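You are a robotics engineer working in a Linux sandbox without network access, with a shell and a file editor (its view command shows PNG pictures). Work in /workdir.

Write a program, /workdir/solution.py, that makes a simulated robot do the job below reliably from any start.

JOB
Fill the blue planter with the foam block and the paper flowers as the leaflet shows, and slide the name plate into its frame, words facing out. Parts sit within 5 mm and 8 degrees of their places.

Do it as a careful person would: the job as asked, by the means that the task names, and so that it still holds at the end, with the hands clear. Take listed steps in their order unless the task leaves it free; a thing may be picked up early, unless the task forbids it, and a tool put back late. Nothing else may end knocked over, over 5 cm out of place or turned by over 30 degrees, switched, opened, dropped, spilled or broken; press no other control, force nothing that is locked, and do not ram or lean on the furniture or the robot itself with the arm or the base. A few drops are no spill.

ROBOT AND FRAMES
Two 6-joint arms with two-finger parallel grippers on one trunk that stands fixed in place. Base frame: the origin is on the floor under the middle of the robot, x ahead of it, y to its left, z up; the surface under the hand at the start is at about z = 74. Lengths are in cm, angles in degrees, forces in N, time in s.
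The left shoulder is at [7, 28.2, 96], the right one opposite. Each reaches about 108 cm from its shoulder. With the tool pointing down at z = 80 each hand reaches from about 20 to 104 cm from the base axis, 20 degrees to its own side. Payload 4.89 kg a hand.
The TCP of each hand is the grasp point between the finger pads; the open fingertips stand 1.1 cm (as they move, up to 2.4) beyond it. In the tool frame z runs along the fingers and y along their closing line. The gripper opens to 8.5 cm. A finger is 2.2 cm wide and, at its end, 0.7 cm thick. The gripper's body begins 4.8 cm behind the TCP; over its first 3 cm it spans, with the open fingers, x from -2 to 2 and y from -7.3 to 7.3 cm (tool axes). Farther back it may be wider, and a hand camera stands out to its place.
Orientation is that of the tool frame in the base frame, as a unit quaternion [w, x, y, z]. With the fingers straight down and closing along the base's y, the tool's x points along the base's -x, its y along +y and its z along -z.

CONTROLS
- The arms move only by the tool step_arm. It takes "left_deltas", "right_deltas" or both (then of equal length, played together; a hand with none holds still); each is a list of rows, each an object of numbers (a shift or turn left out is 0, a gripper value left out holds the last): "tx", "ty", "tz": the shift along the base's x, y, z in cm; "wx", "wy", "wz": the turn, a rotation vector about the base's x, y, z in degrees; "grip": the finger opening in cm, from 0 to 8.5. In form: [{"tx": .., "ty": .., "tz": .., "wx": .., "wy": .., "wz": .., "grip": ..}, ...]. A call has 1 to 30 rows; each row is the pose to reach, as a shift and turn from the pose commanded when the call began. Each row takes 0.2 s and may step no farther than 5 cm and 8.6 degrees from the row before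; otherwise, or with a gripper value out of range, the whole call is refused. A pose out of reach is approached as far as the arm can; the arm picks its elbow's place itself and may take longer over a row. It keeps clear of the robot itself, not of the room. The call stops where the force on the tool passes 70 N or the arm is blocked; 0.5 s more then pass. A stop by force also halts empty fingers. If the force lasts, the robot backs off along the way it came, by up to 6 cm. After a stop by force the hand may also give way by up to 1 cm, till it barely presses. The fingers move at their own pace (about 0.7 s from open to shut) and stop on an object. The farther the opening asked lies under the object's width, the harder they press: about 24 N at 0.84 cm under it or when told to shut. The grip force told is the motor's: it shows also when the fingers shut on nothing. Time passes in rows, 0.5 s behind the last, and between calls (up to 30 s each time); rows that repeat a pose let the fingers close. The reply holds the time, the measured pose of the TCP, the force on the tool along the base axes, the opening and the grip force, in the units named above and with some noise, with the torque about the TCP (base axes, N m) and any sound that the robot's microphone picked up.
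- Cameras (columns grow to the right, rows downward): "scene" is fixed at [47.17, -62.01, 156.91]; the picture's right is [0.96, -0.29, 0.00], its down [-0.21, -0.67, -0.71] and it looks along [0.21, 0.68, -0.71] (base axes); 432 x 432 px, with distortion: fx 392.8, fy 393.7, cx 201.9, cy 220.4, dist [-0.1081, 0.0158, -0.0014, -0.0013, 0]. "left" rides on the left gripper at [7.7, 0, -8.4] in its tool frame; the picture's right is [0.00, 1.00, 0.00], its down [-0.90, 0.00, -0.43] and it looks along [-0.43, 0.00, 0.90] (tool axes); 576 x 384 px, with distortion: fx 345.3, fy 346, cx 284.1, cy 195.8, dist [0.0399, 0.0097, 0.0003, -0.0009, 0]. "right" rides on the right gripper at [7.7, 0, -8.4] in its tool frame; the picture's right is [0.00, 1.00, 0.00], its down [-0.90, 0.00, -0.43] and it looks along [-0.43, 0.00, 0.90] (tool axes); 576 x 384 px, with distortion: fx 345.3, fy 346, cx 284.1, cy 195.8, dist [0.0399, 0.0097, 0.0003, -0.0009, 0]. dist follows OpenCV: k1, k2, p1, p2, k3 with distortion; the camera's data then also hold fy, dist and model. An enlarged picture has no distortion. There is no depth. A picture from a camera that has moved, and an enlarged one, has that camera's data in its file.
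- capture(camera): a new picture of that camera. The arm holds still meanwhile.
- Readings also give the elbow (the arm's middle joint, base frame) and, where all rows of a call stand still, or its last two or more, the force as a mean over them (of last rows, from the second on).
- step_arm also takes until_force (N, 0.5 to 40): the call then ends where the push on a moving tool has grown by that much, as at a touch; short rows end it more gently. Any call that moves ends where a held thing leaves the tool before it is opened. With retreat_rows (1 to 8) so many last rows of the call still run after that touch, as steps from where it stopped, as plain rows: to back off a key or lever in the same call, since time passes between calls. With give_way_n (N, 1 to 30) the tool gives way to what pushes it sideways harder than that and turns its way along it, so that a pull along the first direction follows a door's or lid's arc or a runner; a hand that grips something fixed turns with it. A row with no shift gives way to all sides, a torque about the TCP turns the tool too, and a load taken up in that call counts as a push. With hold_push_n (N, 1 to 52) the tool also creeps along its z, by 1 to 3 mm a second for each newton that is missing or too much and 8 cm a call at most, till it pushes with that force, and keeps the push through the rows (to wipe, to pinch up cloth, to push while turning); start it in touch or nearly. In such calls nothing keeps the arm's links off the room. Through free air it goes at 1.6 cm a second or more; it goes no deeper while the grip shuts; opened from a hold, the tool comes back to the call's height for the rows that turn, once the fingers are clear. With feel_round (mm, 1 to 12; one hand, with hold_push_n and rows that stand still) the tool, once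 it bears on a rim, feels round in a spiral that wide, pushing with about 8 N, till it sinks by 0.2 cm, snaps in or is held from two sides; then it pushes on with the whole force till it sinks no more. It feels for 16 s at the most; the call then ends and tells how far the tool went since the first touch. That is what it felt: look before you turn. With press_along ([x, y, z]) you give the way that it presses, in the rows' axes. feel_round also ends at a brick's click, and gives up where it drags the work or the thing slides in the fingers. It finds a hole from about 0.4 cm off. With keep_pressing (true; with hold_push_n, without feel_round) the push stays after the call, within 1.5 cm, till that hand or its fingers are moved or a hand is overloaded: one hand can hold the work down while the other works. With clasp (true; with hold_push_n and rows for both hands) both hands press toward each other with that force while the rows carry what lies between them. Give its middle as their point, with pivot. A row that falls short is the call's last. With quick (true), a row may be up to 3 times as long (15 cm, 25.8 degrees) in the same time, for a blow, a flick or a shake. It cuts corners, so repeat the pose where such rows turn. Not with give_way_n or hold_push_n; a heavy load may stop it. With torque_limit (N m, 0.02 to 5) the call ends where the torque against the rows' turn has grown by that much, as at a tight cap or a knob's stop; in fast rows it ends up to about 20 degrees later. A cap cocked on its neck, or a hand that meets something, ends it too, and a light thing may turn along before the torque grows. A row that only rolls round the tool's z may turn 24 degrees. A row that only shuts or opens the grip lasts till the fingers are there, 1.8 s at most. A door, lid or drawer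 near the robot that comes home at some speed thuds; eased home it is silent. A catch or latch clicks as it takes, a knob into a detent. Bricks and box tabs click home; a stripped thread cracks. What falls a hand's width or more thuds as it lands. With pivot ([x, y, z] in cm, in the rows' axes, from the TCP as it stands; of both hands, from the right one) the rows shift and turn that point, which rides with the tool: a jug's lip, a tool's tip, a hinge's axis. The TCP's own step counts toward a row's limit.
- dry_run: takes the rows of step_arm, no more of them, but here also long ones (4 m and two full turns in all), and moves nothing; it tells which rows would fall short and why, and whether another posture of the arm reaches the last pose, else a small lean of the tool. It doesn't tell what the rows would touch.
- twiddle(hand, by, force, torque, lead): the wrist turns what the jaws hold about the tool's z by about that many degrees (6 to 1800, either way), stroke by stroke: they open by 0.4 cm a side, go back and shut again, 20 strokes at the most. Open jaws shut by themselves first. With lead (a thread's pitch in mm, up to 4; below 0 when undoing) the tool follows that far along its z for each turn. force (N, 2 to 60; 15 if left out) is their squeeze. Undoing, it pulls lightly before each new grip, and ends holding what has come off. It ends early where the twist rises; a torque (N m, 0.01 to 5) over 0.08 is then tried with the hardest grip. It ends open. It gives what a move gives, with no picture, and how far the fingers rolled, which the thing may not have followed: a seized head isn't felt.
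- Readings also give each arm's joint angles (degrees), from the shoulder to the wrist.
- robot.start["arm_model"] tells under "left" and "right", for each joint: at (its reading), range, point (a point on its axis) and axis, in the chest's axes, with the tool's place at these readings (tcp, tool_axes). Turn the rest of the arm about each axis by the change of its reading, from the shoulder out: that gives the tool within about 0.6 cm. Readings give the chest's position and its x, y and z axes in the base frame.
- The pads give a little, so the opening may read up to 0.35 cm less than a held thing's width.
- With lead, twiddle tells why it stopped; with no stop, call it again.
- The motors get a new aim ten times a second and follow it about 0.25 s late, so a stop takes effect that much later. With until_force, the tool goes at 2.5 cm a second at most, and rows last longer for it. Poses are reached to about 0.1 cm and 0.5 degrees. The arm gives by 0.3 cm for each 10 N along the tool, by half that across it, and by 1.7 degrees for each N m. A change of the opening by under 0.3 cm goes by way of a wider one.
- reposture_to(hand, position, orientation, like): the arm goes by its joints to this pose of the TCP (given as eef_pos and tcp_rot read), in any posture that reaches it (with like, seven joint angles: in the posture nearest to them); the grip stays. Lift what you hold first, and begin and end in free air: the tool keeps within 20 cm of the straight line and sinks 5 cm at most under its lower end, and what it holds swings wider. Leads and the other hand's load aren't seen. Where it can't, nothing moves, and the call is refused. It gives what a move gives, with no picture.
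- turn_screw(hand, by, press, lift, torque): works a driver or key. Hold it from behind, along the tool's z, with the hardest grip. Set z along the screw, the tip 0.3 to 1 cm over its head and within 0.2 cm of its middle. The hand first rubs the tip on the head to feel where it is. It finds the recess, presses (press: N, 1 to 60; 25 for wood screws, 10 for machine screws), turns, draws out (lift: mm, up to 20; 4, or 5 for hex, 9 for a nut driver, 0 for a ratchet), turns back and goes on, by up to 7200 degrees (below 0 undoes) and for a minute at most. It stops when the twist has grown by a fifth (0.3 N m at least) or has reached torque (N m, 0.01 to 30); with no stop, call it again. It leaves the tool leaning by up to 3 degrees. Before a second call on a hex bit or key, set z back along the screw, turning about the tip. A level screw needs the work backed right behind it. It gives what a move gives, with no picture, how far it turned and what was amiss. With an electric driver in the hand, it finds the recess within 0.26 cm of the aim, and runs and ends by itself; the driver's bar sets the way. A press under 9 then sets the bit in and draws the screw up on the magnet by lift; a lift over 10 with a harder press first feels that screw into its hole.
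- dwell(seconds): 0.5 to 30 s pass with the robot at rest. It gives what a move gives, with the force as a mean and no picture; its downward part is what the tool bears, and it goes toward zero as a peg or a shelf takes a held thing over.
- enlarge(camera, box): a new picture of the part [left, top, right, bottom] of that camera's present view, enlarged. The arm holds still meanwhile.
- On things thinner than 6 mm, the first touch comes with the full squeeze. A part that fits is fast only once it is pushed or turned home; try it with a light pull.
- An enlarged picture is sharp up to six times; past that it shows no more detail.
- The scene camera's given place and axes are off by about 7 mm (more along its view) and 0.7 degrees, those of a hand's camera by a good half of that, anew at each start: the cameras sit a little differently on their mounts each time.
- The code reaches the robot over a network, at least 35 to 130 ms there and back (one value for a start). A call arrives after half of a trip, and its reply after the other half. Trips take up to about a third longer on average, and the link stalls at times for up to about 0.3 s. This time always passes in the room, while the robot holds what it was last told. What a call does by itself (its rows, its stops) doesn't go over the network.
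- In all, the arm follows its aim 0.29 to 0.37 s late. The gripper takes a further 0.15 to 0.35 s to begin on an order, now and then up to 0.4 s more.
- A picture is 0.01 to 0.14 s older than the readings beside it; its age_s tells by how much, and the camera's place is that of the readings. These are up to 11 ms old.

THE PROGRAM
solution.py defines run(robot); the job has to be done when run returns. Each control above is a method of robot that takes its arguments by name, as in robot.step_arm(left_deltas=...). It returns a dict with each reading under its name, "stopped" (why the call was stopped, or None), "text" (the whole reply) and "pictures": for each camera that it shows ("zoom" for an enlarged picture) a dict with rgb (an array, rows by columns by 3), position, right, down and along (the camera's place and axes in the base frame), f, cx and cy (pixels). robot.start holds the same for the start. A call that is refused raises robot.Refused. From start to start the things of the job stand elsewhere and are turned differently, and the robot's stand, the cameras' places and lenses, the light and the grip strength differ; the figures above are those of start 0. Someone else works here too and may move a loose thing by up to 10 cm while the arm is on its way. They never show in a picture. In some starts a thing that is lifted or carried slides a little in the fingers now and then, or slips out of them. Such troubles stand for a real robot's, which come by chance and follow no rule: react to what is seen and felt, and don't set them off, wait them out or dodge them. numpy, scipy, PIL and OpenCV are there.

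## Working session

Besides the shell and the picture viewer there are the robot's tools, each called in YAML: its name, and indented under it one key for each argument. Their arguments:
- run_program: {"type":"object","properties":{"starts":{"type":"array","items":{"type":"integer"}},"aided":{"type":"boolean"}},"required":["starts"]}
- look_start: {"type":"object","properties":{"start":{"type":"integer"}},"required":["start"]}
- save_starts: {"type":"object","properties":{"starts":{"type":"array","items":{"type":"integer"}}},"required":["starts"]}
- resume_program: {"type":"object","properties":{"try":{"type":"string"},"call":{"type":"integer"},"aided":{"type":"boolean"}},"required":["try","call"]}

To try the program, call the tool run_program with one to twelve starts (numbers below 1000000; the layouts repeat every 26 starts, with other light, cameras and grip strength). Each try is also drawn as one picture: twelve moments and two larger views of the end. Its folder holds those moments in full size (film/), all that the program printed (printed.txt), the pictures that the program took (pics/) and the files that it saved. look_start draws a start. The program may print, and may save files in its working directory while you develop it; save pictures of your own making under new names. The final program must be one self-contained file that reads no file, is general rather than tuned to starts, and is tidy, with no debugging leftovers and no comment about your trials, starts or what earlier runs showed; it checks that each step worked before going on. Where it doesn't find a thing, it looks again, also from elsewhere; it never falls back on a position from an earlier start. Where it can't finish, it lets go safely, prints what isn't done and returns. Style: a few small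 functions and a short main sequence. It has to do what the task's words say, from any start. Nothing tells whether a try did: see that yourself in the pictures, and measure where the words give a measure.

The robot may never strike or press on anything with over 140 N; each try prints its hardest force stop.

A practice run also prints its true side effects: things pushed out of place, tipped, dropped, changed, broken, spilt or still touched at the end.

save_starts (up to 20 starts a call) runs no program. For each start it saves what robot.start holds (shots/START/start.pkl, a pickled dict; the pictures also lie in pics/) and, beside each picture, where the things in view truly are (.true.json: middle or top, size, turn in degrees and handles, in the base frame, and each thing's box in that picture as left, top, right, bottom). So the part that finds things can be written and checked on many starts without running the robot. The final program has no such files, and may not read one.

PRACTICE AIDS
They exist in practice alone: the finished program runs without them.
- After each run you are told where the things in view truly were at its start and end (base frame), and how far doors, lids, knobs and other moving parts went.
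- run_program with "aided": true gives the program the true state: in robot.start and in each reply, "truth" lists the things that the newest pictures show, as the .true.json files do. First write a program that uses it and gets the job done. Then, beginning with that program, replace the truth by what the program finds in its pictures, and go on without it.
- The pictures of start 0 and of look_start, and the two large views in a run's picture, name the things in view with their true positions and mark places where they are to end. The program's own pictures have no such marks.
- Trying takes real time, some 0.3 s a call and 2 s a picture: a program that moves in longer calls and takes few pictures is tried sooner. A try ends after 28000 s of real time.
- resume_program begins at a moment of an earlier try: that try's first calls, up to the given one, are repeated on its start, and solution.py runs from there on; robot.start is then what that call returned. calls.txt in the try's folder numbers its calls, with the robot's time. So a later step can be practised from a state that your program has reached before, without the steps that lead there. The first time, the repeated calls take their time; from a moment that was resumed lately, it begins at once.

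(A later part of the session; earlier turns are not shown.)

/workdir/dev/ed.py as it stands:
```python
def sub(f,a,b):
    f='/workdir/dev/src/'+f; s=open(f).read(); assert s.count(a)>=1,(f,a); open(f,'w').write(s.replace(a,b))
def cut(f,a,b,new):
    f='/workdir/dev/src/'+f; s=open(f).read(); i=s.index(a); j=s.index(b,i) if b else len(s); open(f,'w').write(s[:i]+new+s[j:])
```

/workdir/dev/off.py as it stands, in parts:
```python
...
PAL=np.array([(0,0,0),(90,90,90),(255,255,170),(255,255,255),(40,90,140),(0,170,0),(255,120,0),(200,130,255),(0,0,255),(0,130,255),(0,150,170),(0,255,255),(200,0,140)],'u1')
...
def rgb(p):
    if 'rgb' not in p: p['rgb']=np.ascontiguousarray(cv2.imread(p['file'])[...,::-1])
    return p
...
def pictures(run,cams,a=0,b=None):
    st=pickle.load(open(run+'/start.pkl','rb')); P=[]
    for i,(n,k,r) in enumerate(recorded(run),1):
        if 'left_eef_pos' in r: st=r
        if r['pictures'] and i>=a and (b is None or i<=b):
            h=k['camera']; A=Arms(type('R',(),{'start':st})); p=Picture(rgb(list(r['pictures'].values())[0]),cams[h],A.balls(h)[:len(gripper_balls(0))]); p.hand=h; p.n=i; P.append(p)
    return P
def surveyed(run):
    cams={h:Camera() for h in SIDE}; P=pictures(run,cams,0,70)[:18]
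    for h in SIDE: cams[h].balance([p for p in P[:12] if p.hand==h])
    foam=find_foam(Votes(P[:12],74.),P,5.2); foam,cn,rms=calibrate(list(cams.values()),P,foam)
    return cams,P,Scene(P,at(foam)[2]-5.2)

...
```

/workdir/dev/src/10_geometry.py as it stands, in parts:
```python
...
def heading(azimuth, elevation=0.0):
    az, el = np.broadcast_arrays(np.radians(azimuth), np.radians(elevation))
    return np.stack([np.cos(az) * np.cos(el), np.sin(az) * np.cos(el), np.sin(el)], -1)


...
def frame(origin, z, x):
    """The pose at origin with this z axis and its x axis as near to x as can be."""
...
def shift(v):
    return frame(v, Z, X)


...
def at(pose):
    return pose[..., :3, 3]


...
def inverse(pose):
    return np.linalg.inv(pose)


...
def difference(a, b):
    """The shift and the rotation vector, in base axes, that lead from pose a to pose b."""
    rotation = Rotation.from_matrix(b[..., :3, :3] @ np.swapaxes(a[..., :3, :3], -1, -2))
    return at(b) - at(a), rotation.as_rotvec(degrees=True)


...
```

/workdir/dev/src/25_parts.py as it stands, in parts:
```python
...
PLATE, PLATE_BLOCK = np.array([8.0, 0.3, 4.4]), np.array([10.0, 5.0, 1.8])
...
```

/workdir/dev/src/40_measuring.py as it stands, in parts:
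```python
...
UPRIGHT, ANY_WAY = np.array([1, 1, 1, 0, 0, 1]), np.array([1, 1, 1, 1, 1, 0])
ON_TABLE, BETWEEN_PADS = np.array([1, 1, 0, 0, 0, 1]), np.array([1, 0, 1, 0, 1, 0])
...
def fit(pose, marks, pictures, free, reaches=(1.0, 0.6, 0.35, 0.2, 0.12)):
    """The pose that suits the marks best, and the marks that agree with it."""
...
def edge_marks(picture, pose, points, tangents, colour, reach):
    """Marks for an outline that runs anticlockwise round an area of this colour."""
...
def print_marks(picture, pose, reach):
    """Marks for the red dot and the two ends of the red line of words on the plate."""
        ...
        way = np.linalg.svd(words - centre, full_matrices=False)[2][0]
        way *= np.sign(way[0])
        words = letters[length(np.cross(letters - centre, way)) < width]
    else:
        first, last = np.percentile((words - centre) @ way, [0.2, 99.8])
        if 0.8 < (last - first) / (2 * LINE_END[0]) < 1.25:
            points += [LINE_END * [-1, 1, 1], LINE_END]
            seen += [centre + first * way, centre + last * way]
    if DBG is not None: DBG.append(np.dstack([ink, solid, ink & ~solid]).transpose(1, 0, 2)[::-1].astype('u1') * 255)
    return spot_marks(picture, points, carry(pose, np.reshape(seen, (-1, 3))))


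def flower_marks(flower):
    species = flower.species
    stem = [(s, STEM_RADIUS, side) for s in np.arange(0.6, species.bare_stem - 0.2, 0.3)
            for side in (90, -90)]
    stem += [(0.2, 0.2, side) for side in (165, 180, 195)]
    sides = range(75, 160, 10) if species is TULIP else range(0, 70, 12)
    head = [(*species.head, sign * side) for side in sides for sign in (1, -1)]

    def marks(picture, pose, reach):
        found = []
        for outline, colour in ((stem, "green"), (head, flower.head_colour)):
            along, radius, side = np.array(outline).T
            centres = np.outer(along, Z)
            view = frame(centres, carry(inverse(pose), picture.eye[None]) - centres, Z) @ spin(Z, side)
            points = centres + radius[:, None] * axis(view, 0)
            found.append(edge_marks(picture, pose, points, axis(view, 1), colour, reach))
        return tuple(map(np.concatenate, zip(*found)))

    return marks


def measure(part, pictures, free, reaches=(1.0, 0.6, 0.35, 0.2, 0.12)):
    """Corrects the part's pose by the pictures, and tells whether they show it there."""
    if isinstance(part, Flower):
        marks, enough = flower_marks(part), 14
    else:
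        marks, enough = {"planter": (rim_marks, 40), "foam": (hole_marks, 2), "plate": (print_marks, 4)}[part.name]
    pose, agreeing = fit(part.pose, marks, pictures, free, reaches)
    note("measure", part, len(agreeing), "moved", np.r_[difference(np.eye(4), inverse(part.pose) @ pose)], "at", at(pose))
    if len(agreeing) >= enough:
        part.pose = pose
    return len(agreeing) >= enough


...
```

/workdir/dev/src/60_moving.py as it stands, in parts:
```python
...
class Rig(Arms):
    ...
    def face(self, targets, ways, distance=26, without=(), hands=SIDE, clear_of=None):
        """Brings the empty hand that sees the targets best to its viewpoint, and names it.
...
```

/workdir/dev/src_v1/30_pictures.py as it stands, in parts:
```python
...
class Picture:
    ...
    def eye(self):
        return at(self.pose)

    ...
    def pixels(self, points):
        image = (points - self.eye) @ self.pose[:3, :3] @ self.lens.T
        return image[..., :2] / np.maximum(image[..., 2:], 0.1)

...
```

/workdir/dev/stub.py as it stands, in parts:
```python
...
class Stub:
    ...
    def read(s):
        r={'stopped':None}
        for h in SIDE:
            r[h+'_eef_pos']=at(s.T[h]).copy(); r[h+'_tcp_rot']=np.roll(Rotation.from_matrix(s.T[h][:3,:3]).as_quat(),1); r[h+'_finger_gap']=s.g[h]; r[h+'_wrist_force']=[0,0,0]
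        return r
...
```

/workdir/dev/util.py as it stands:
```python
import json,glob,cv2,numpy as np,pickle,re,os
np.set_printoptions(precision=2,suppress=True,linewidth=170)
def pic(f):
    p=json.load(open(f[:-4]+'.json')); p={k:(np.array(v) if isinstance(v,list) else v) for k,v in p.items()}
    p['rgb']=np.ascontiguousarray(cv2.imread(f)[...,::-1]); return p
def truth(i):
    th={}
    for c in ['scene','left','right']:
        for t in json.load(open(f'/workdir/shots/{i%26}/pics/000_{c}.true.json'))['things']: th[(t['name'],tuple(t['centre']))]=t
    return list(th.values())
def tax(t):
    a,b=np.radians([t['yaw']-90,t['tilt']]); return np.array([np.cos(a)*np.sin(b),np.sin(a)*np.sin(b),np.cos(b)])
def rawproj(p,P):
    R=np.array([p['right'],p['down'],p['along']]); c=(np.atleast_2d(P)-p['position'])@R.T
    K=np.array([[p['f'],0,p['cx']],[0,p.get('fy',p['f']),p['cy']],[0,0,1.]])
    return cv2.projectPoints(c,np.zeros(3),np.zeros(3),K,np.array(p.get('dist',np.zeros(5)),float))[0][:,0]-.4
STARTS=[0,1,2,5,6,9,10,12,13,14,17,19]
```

View /workdir/tmp/a.png

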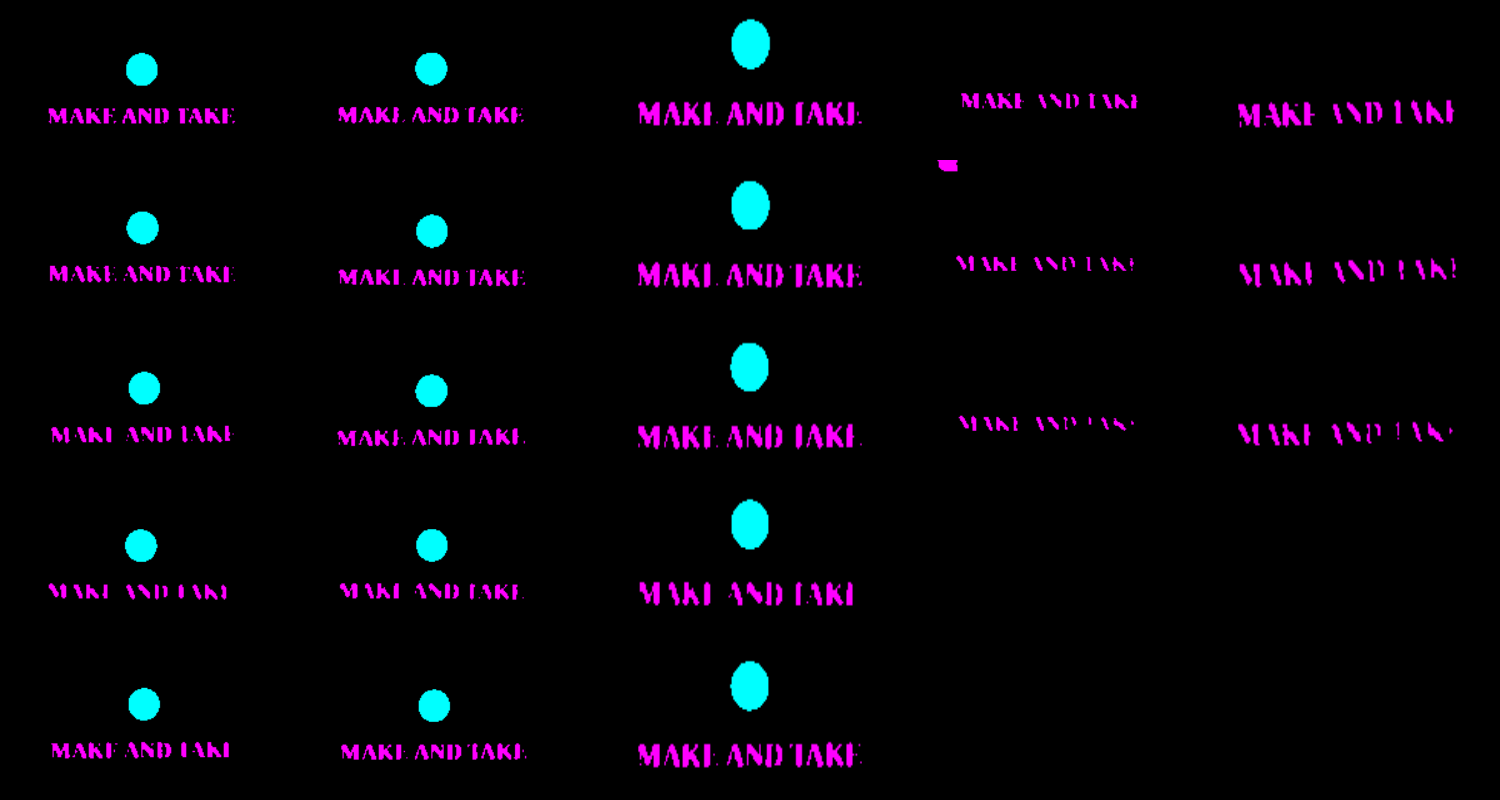

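```bash
cd /workdir && python3 - <<'E'
exec(open('/workdir/dev/ed.py').read())
sub('40_measuring.py','''    if DBG is not None: DBG.append(np.dstack([ink, solid, ink & ~solid]).transpose(1, 0, 2)[::-1].astype('u1') * 255)
''','')
sub('40_measuring.py','''def flower_marks''','''def plate_marks(picture, pose, reach):
    """Marks for the plate's print, and at short reach for the outline of its face."""
    if reach > 0.4:
        return print_marks(picture, pose, reach)
    points, tangents = [], []
    for out, way in ((X, Z), (Z, -X), (-X, -Z), (-Z, X)):
        half = abs(way @ PLATE) / 2 - 0.3
        along = np.arange(-half, half, 0.25)[:, None]
        points.append((out - Y - Z) * PLATE / 2 + along * way)
        tangents.append(np.tile(way, (len(along), 1)))
    return edge_marks(picture, pose, np.vstack(points), np.vstack(tangents), "table", reach)


def flower_marks''')
sub('40_measuring.py','"plate": (print_marks, 4)','"plate": (plate_marks, 25)')
E
cat > tmp/d5.py <<'E'
exec(open('dev/off.py').read())
rows=[]
def draw(p,pose):
    im=np.ascontiguousarray(p.rgb[...,::-1]); lab=PAL[p.labels].copy()
    pts,seen,n=plate_marks(p,pose,0.12)
    for u in p.pixels(seen): cv2.circle(im,tuple(u.round().astype(int).tolist()),2,(0,0,255),-1)
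    return [cv2.resize(im,(384,256)),cv2.resize(lab,(384,256))]
for run,stop in [('012_start0',None),('012_start5',None),('012_start7',None),('011_start21',None),('011_start22',None)]:
    run='runs/'+run
    cams=surveyed(run)[0]
    P=[p for p in pictures(run,cams,45) if p.lens[0,0]>700]
    for p in P: p.seen[:]=255
    st=int(run.split('start')[1]); t=[t for t in truth(st) if t['name']=='name plate'][0]
    T=frame(np.array(t['centre'])+2.2*Z,Z,heading(t['yaw']))
    Q=[p for p in P if 0<p.pixels(at(T))[0]<576 and 0<p.pixels(at(T))[1]<384][:2]
    pose,m=fit(T@shift([.4,.3,0]),plate_marks,Q,UPRIGHT); print(run,len(Q),len(m),np.r_[difference(np.eye(4),inverse(T)@pose)])
    row=draw(Q[0],pose)
    if '012' in run:
        c={0:([67.25,3.62,86.73],-90),5:([67.2,-9.02,86.88],-89),7:([66.97,-1.69,86.83],-88.4)}[st]; T=frame(c[0],Z,heading(c[1]))
        pose,m=fit(T,plate_marks,P[-1:],BETWEEN_PADS); print('   held',len(m),np.r_[difference(np.eye(4),inverse(T)@pose)]); row+=draw(P[-1],pose)
    else: row+=draw(Q[1],pose)
    rows.append(np.hstack(row))
cv2.imwrite('tmp/a.png',np.vstack(rows))
E
python3 tmp/d5.py
```

```text
runs/012_start0 2 92 [-0.02  0.06 -0.13  0.    0.    0.46]
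   held 62 [0.09 0.   0.18 0.   0.38 0.  ]
runs/012_start5 2 103 [-0.02  0.04 -0.09  0.    0.    0.28]
   held 74 [-0.08 -0.    0.06 -0.    0.06 -0.  ]
runs/012_start7 2 88 [-0.02 -0.01 -0.12  0.    0.    0.18]
   held 72 [-0.02  0.    0.07 -0.   -0.07 -0.  ]
runs/011_start21 2 87 [-0.    0.1  -0.04  0.    0.    0.07]
runs/011_start22 2 98 [ 0.06  0.08 -0.    0.    0.    0.68]
```

View /workdir/tmp/a.png

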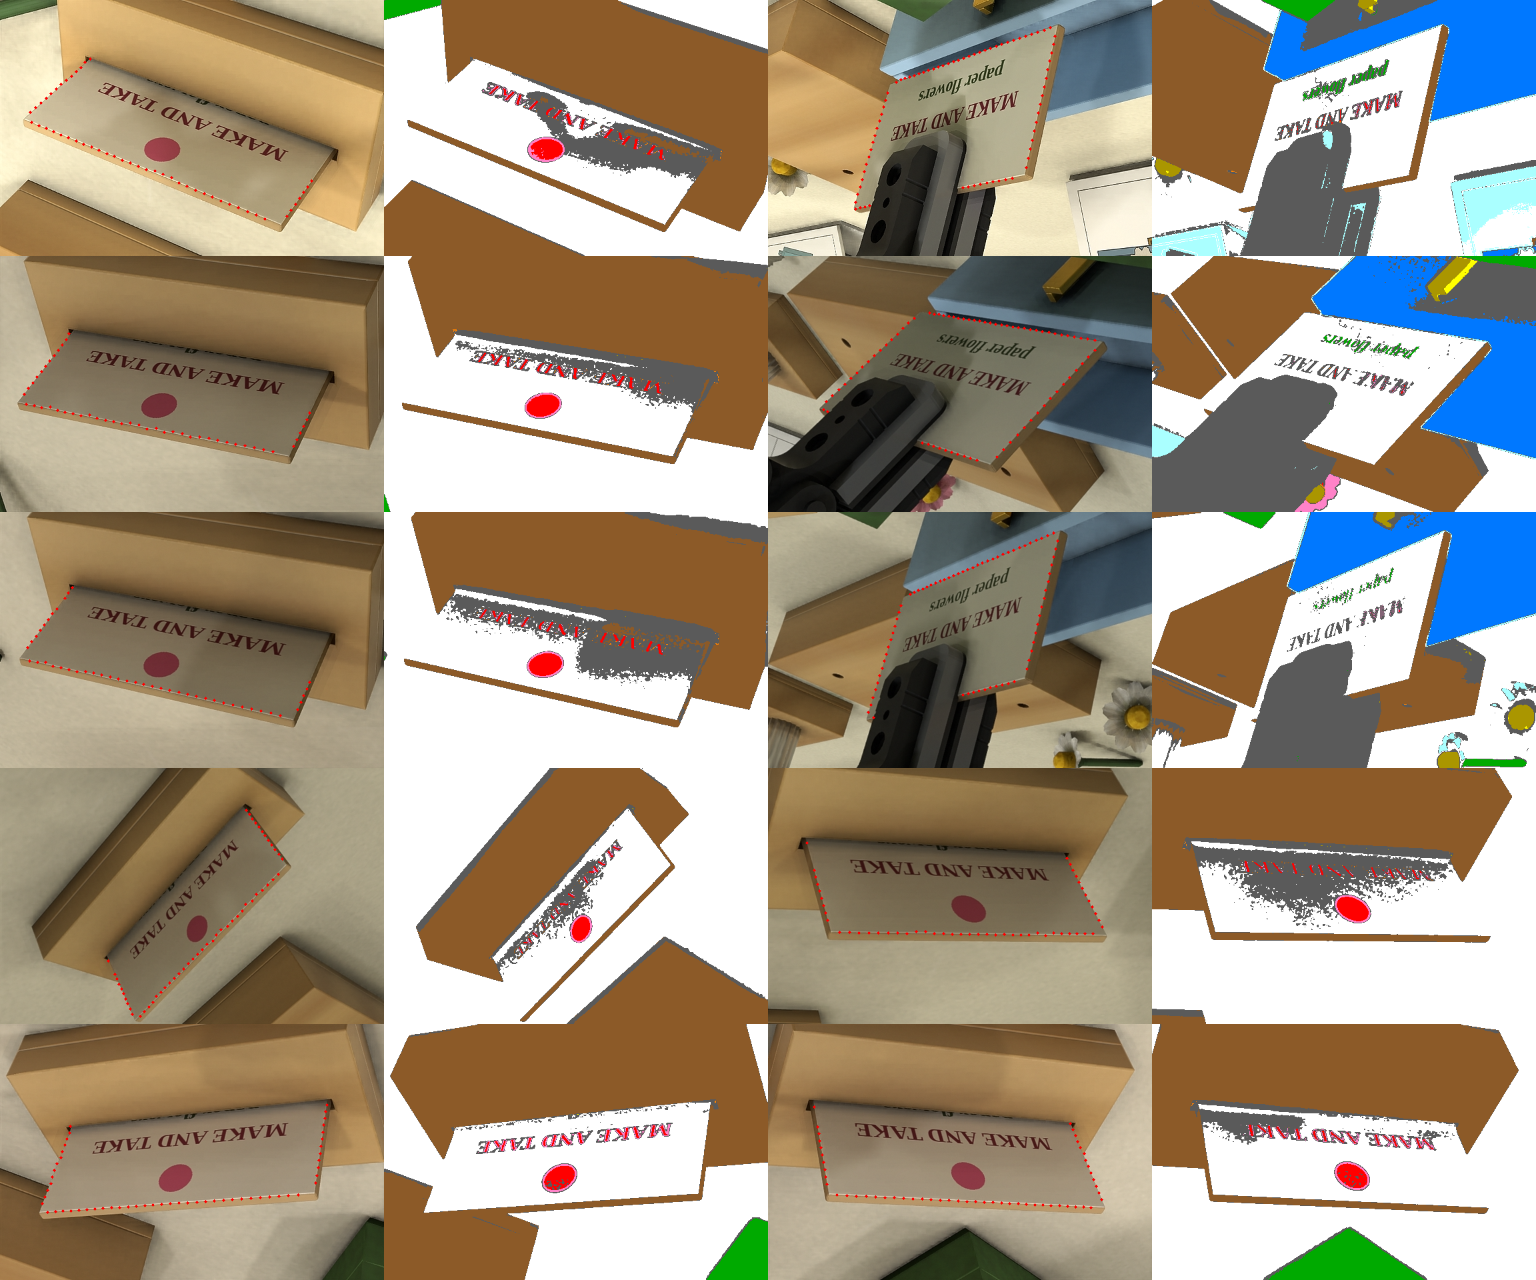

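```bash
cd /workdir && wc -l dev/src/* && cat dev/build.sh
```

```text
  110 dev/src/10_geometry.py
   85 dev/src/20_arm.py
  106 dev/src/25_parts.py
   94 dev/src/30_pictures.py
  190 dev/src/40_measuring.py
  196 dev/src/50_finding.py
   90 dev/src/55_scene.py
  214 dev/src/60_moving.py
   63 dev/src/70_survey.py
  174 dev/src/80_handling.py
  246 dev/src/90_steps.py
 1568 total
#!/bin/bash
cd /workdir; python3 - "$@" <<'P'
import glob,sys
parts=[open(f).read().strip('\n') for f in sorted(glob.glob('dev/src/*.py'))+sys.argv[2:]]
open(sys.argv[1],'w').write('\n\n\n'.join(parts)+'\n')
P
```

```bash
cd /workdir && cat dev/src/10_geometry* dev/src/20_arm* dev/src/25_parts*
```

```text
"""Fills the planter as the leaflet shows: name plate, foam block, tulips, daisies.

Lengths are in cm and angles in degrees. A pose is a 4 x 4 matrix, and most helpers
also take stacks of poses. A flower's frame has its origin at the tip of the stem
and z toward the head. A box's frame lies in the middle of its top face, with x along
its length and y toward its back.
"""
from dataclasses import dataclass
from functools import cached_property
from itertools import islice, product

import cv2
import numpy as np
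from scipy import ndimage
from scipy.optimize import least_squares
from scipy.spatial import cKDTree
from scipy.spatial.transform import Rotation

X, Y, Z = np.eye(3)
SIDE = {"left": 1, "right": -1}
OTHER = {"left": "right", "right": "left"}


class Trouble(Exception):
    """A step did not work out and has to be begun again."""


# ---------------------------------------------------------------- geometry

def length(v):
    return np.linalg.norm(v, axis=-1)


def unit(v):
    return v / np.maximum(length(v), 1e-9)[..., None]


def dot(a, b):
    return np.sum(a * b, axis=-1)


def angle(a, b):
    return np.degrees(np.arccos(np.clip(dot(unit(a), unit(b)), -1, 1)))


def heading(azimuth, elevation=0.0):
    az, el = np.broadcast_arrays(np.radians(azimuth), np.radians(elevation))
    return np.stack([np.cos(az) * np.cos(el), np.sin(az) * np.cos(el), np.sin(el)], -1)


def azimuth(v):
    return np.degrees(np.arctan2(v[..., 1], v[..., 0]))


def frame(origin, z, x):
    """The pose at origin with this z axis and its x axis as near to x as can be."""
    origin, z, x = np.broadcast_arrays(np.asarray(origin, float), unit(z), x)
    x = unit(x - dot(x, z)[..., None] * z)
    pose = np.zeros(z.shape[:-1] + (4, 4))
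    pose[..., :3, :] = np.stack([x, np.cross(z, x), z, origin], -1)
    pose[..., 3, 3] = 1
    return pose


def shift(v):
    return frame(v, Z, X)


def turn(rotvec):
    rotvec = np.asarray(rotvec, float)
    pose = shift(np.zeros(rotvec.shape))
    matrix = Rotation.from_rotvec(rotvec.reshape(-1, 3), degrees=True).as_matrix()
    pose[..., :3, :3] = matrix.reshape(rotvec.shape + (3,))
    return pose


def spin(axis, degrees):
    return turn(np.multiply.outer(np.asarray(degrees, float), axis))


def nudge(six):
    return shift(six[:3]) @ turn(six[3:])


def at(pose):
    return pose[..., :3, 3]


def axis(pose, i):
    return pose[..., :3, i]


def inverse(pose):
    return np.linalg.inv(pose)


def carry(pose, points):
    return points @ np.swapaxes(pose[..., :3, :3], -1, -2) + at(pose)[..., None, :]


def difference(a, b):
    """The shift and the rotation vector, in base axes, that lead from pose a to pose b."""
    rotation = Rotation.from_matrix(b[..., :3, :3] @ np.swapaxes(a[..., :3, :3], -1, -2))
    return at(b) - at(a), rotation.as_rotvec(degrees=True)


def grid(*ranges):
    return np.stack(np.meshgrid(*ranges, indexing="ij"), -1)


# ---------------------------------------------------------------- the robot's body

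UPPER_ARM, FOREARM, WRIST_INSET, WRIST_LINK, HAND_LENGTH = 42.5, 39.2, 13.4, 10.0, 24.2
CAMERA = frame([7.7, 0, -8.4], np.array([-0.431, 0, 0.902]), Y)


def finger_reach(gap):
    """How far the fingertips stand beyond the TCP at this opening."""
    return 2.38 - 1.28 * (gap / 8.5) ** 2.7


def gripper_balls(gap):
    """Rows of x, y, z, radius that cover the gripper in its tool frame."""
    y, z = gap / 2, finger_reach(gap)
    finger = [(x * (1.1 - r), y + out, z - back, r) for x in (-1, 0, 1)
              for out, back, r in ((0.35, 0.38, 0.38), (0.65, 1.3, 0.65), (0.65, 2.4, 0.7))]
    finger += [(x, y + out, z, 0) for x in (-1.1, 1.1) for out in (0, 0.7)]
    finger += [(0, y + 0.9, z - 3.6, 1.3), (0, y + 1.8, z - 4.9, 1.8),
               (0, 3.8 + 0.5 * y, z - 7.2, 2.0), (0, 5.3 + 0.2 * y, -8, 2.2)]
    body = [(0, 0, -6.5, 2.8), (0, 0, -10.5, 4.6), (0, 0, -15, 5.0), (0, 0, -19.5, 5.8),
            (8.3, 0, -10, 2.4), (5.2, 0, -11.6, 1.5), (-4.2, 0, -10.3, 3.0)]
    return np.vstack([finger, np.array(finger) * [1, -1, 1, 1], body])


def wrist_axes(hand, tool_z, tcp):
    """The wrist's middle, the normal of the arm's plane and the axis of the wrist's link."""
    wrist = tcp - HAND_LENGTH * tool_z
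    out = wrist - [6, 42 * SIDE[hand], 96]
    inset = np.arcsin(WRIST_INSET / np.maximum(length(out[..., :2]), WRIST_INSET))
    across = heading(azimuth(out) + SIDE[hand] * np.degrees(inset) + 90)
    return wrist, across, unit(np.cross(tool_z, across))


def wrist_roll(hand, pose):
    link = wrist_axes(hand, axis(pose, 2), at(pose))[2]
    return np.degrees(np.arctan2(dot(link, axis(pose, 1)), -dot(link, axis(pose, 0))))


def tool_pose(hand, tcp, tool_z, roll):
    link = wrist_axes(hand, unit(tool_z), np.asarray(tcp, float))[2]
    return frame(tcp, tool_z, -link) @ spin(Z, roll)


def arm_balls(hand, pose):
    """Balls that cover the arm behind the gripper, and whether it can take the pose."""
    base = np.array([6, 42 * SIDE[hand], 96.0])
    wrist, across, link = wrist_axes(hand, axis(pose, 2), at(pose))
    knee = wrist - WRIST_LINK * link
    cuff = knee + SIDE[hand] * WRIST_INSET * across
    span, way = length(cuff - base), unit(cuff - base)
    along = (span ** 2 + UPPER_ARM ** 2 - FOREARM ** 2) / (2 * span)
    rise = np.sqrt(np.maximum(UPPER_ARM ** 2 - along ** 2, 0))
    elbow = base + along[..., None] * way + rise[..., None] * np.cross(way, across)
    centres = [wrist, wrist - 3 * axis(pose, 2), (wrist + knee) / 2, knee, (knee + cuff) / 2]
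    centres += [cuff + t * (elbow - cuff) for t in np.linspace(0, 1, 7)]
    centres = np.stack(centres, -2)
    camera_room = length(centres[..., 4:, :] - at(pose @ CAMERA)[..., None, :]).min(-1)
    able = ((span > 31) & (span < UPPER_ARM + FOREARM - 1.0) & (wrist[..., 0] > 20)
            & (abs(wrist_roll(hand, pose)) < 168) & (abs(dot(across, axis(pose, 2))) < 0.75)
            & (axis(pose, 2)[..., 2] < -0.35) & (camera_room > 14.5))
    return centres, able


def body_balls(hand, pose, gap, load=None):
    """Centres and radii of balls over hand, arm and load, and whether the pose is in reach."""
    balls = gripper_balls(gap) if load is None else np.vstack([gripper_balls(gap), load])
    arm, able = arm_balls(hand, pose)
    centres = np.concatenate([carry(pose, balls[:, :3]), arm], -2)
    return centres, np.r_[balls[:, 3], np.full(arm.shape[-2], 7.5)], able


def sweep(hand, stops):
    """Poses in small steps through the stops, on a way that the wrist's roll allows."""
    poses = []
    for a, b in zip(stops[:-1], stops[1:]):
        rolls = wrist_roll(hand, a), wrist_roll(hand, b)
        swing = abs(rolls[1] - rolls[0]) + angle(axis(a, 2), axis(b, 2))
        count = int(max(length(at(b) - at(a)) * 1.3 / 2.8, swing * 1.2 / 5.5)) + 1
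        t = np.linspace(0, 1, count + 1)[1:, None]
        poses.append(tool_pose(hand, at(a) + t * (at(b) - at(a)),
                               axis(a, 2) + t * (axis(b, 2) - axis(a, 2)),
                               rolls[0] + t[:, 0] * (rolls[1] - rolls[0])))
    return np.concatenate(poses)


# ---------------------------------------------------------------- the parts

PLANTER, WALL = np.array([22.6, 6.8, 4.6]), 0.7
FOAM = np.array([21.0, 5.2, 5.2])
PLATE, PLATE_BLOCK = np.array([8.0, 0.3, 4.4]), np.array([10.0, 5.0, 1.8])
SLOT, POST_TOP, LEDGE, FLOOR = np.array([8.12, 0.42]), -0.6, -3.15, -4.0    # heights from the rim
DOT, LINE_END = np.array([0, -0.15, -0.85]), np.array([2.93, -0.15, -2.31])     # the plate's print
HOLE_RADIUS, HOLE_DEPTH, STEM_RADIUS = 0.33, 3.2, 0.29
LEAFLET_HEIGHT, LEAFLET_SLOPE, BLOCK_HEIGHT = 27.0, 2.0, 4.5


@dataclass(frozen=True)
class Species:
    name: str
    bare_stem: float        # length from the tip to the first leaf or to the calyx
    green: float            # length from the tip to the head
    head: tuple             # place along the stem and radius of the round part of the head
    girth: tuple            # places along the stem, and the radii there
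    slope: float            # of the stem when the flower lies on the table
    handles: tuple          # other places to take it by than the bare stem: place, least and most width


TULIP = Species("tulip", 6.2, 13.4, (15.3, 1.78),
                ((0, 6.2, 8, 12.3, 13.4, 14.6, 18.1), (0.29, 0.29, 1.1, 1.6, 0.9, 1.8, 1.7)),
                6, ((15.7, 3.2, 3.6), (10.0, 0.6, 3.0), (7.5, 0.6, 1.9)))
DAISY = Species("daisy", 5.0, 5.6, (6.5, 0.68),
                ((0, 5.0, 5.7, 5.8, 6.4, 6.5, 7.2), (0.29, 0.29, 0.7, 2.1, 2.1, 0.7, 0.6)),
                17, ((6.1, 3.6, 4.3),))

# The leaflet's plan: each flower and its hole, in the frame of the foam block.
PLAN = [(TULIP, "red", (-8.1, 1.3, 0)), (TULIP, "yellow", (-2.7, 1.3, 0)),
        (TULIP, "purple", (2.7, 1.3, 0)), (TULIP, "orange", (8.1, 1.3, 0)),
        (DAISY, "white", (-5.4, -1.3, 0)), (DAISY, "pink", (0, -1.3, 0)),
        (DAISY, "white", (5.4, -1.3, 0))]
HOLES = np.array([hole for _, _, hole in PLAN])
PLATE_HOME = shift([0, -(PLANTER[1] + SLOT[1]) / 2, LEDGE + PLATE[2]])
PLATE_IN_BLOCK = shift([0, 0, 0.7 + PLATE[2] - PLATE_BLOCK[2]])
FOAM_HOME = shift([0, 0, FLOOR + FOAM[2]])


@dataclass(eq=False)
class Flower:
    species: Species
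    colour: str
    pose: np.ndarray

    def __str__(self):
        return f"{self.colour} {self.species.name}"

    @property
    def head_colour(self):
        return self.colour if self.species is TULIP else "gold"

    def point(self, along):
        return at(self.pose) + np.multiply.outer(along, axis(self.pose, 2))

    def settle(self, table):
        """Keeps the stem's tip from lying under the table top."""
        tip, head = at(self.pose).copy(), self.point(self.species.head[0])
        tip[2] = max(tip[2], table + 0.25)
        self.pose = frame(tip, head - tip, axis(self.pose, 0))

    def balls(self):
        places, radii = self.species.girth
        along = np.arange(0.3, places[-1] - radii[-1] + 0.3, 0.6)
        return np.c_[self.point(along), np.interp(along, places, radii)]

    def skin(self):
        places, radii = self.species.girth
        along = np.arange(0, places[-1], 0.3)
        rings = np.interp(along, places, radii)[:, None, None] * heading(np.arange(0, 360, 20))
        return carry(self.pose, (rings + along[:, None, None] * Z).reshape(-1, 3))


@dataclass(eq=False)
class Box:
    name: str
    size: np.ndarray
    pose: np.ndarray

    def __str__(self):
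        return self.name

    def balls(self):
        radius = max(self.size[1] / 2, 0.7)
        ticks = [np.linspace(-1, 1, int(side / radius) + 1) * max(side / 2 - 0.85 * radius, 0)
                 for side in self.size]
        centres = np.unique(grid(*ticks).reshape(-1, 3), axis=0) - Z * self.size[2] / 2
        return np.c_[carry(self.pose, centres), np.full(len(centres), radius)]

    def skin(self):
        points = grid(*(np.linspace(-0.5, 0.5, int(side / 0.4) + 2) for side in self.size)).reshape(-1, 3)
        return carry(self.pose, (points[abs(points).max(1) == 0.5] - Z / 2) * self.size)

    def outside(self, points):
        """How far the points lie outside the box, along each of its axes."""
        return np.maximum(abs(carry(inverse(self.pose), points) + Z * self.size[2] / 2) - self.size / 2, 0)


def moved(pose, balls):
    return np.c_[carry(pose, balls[:, :3]), balls[:, 3]]


def sits_at(pose, home, reach=0.35, twist=5):
    off, rotation = difference(home, pose)
    return length(off) < reach and length(rotation) < twist
```

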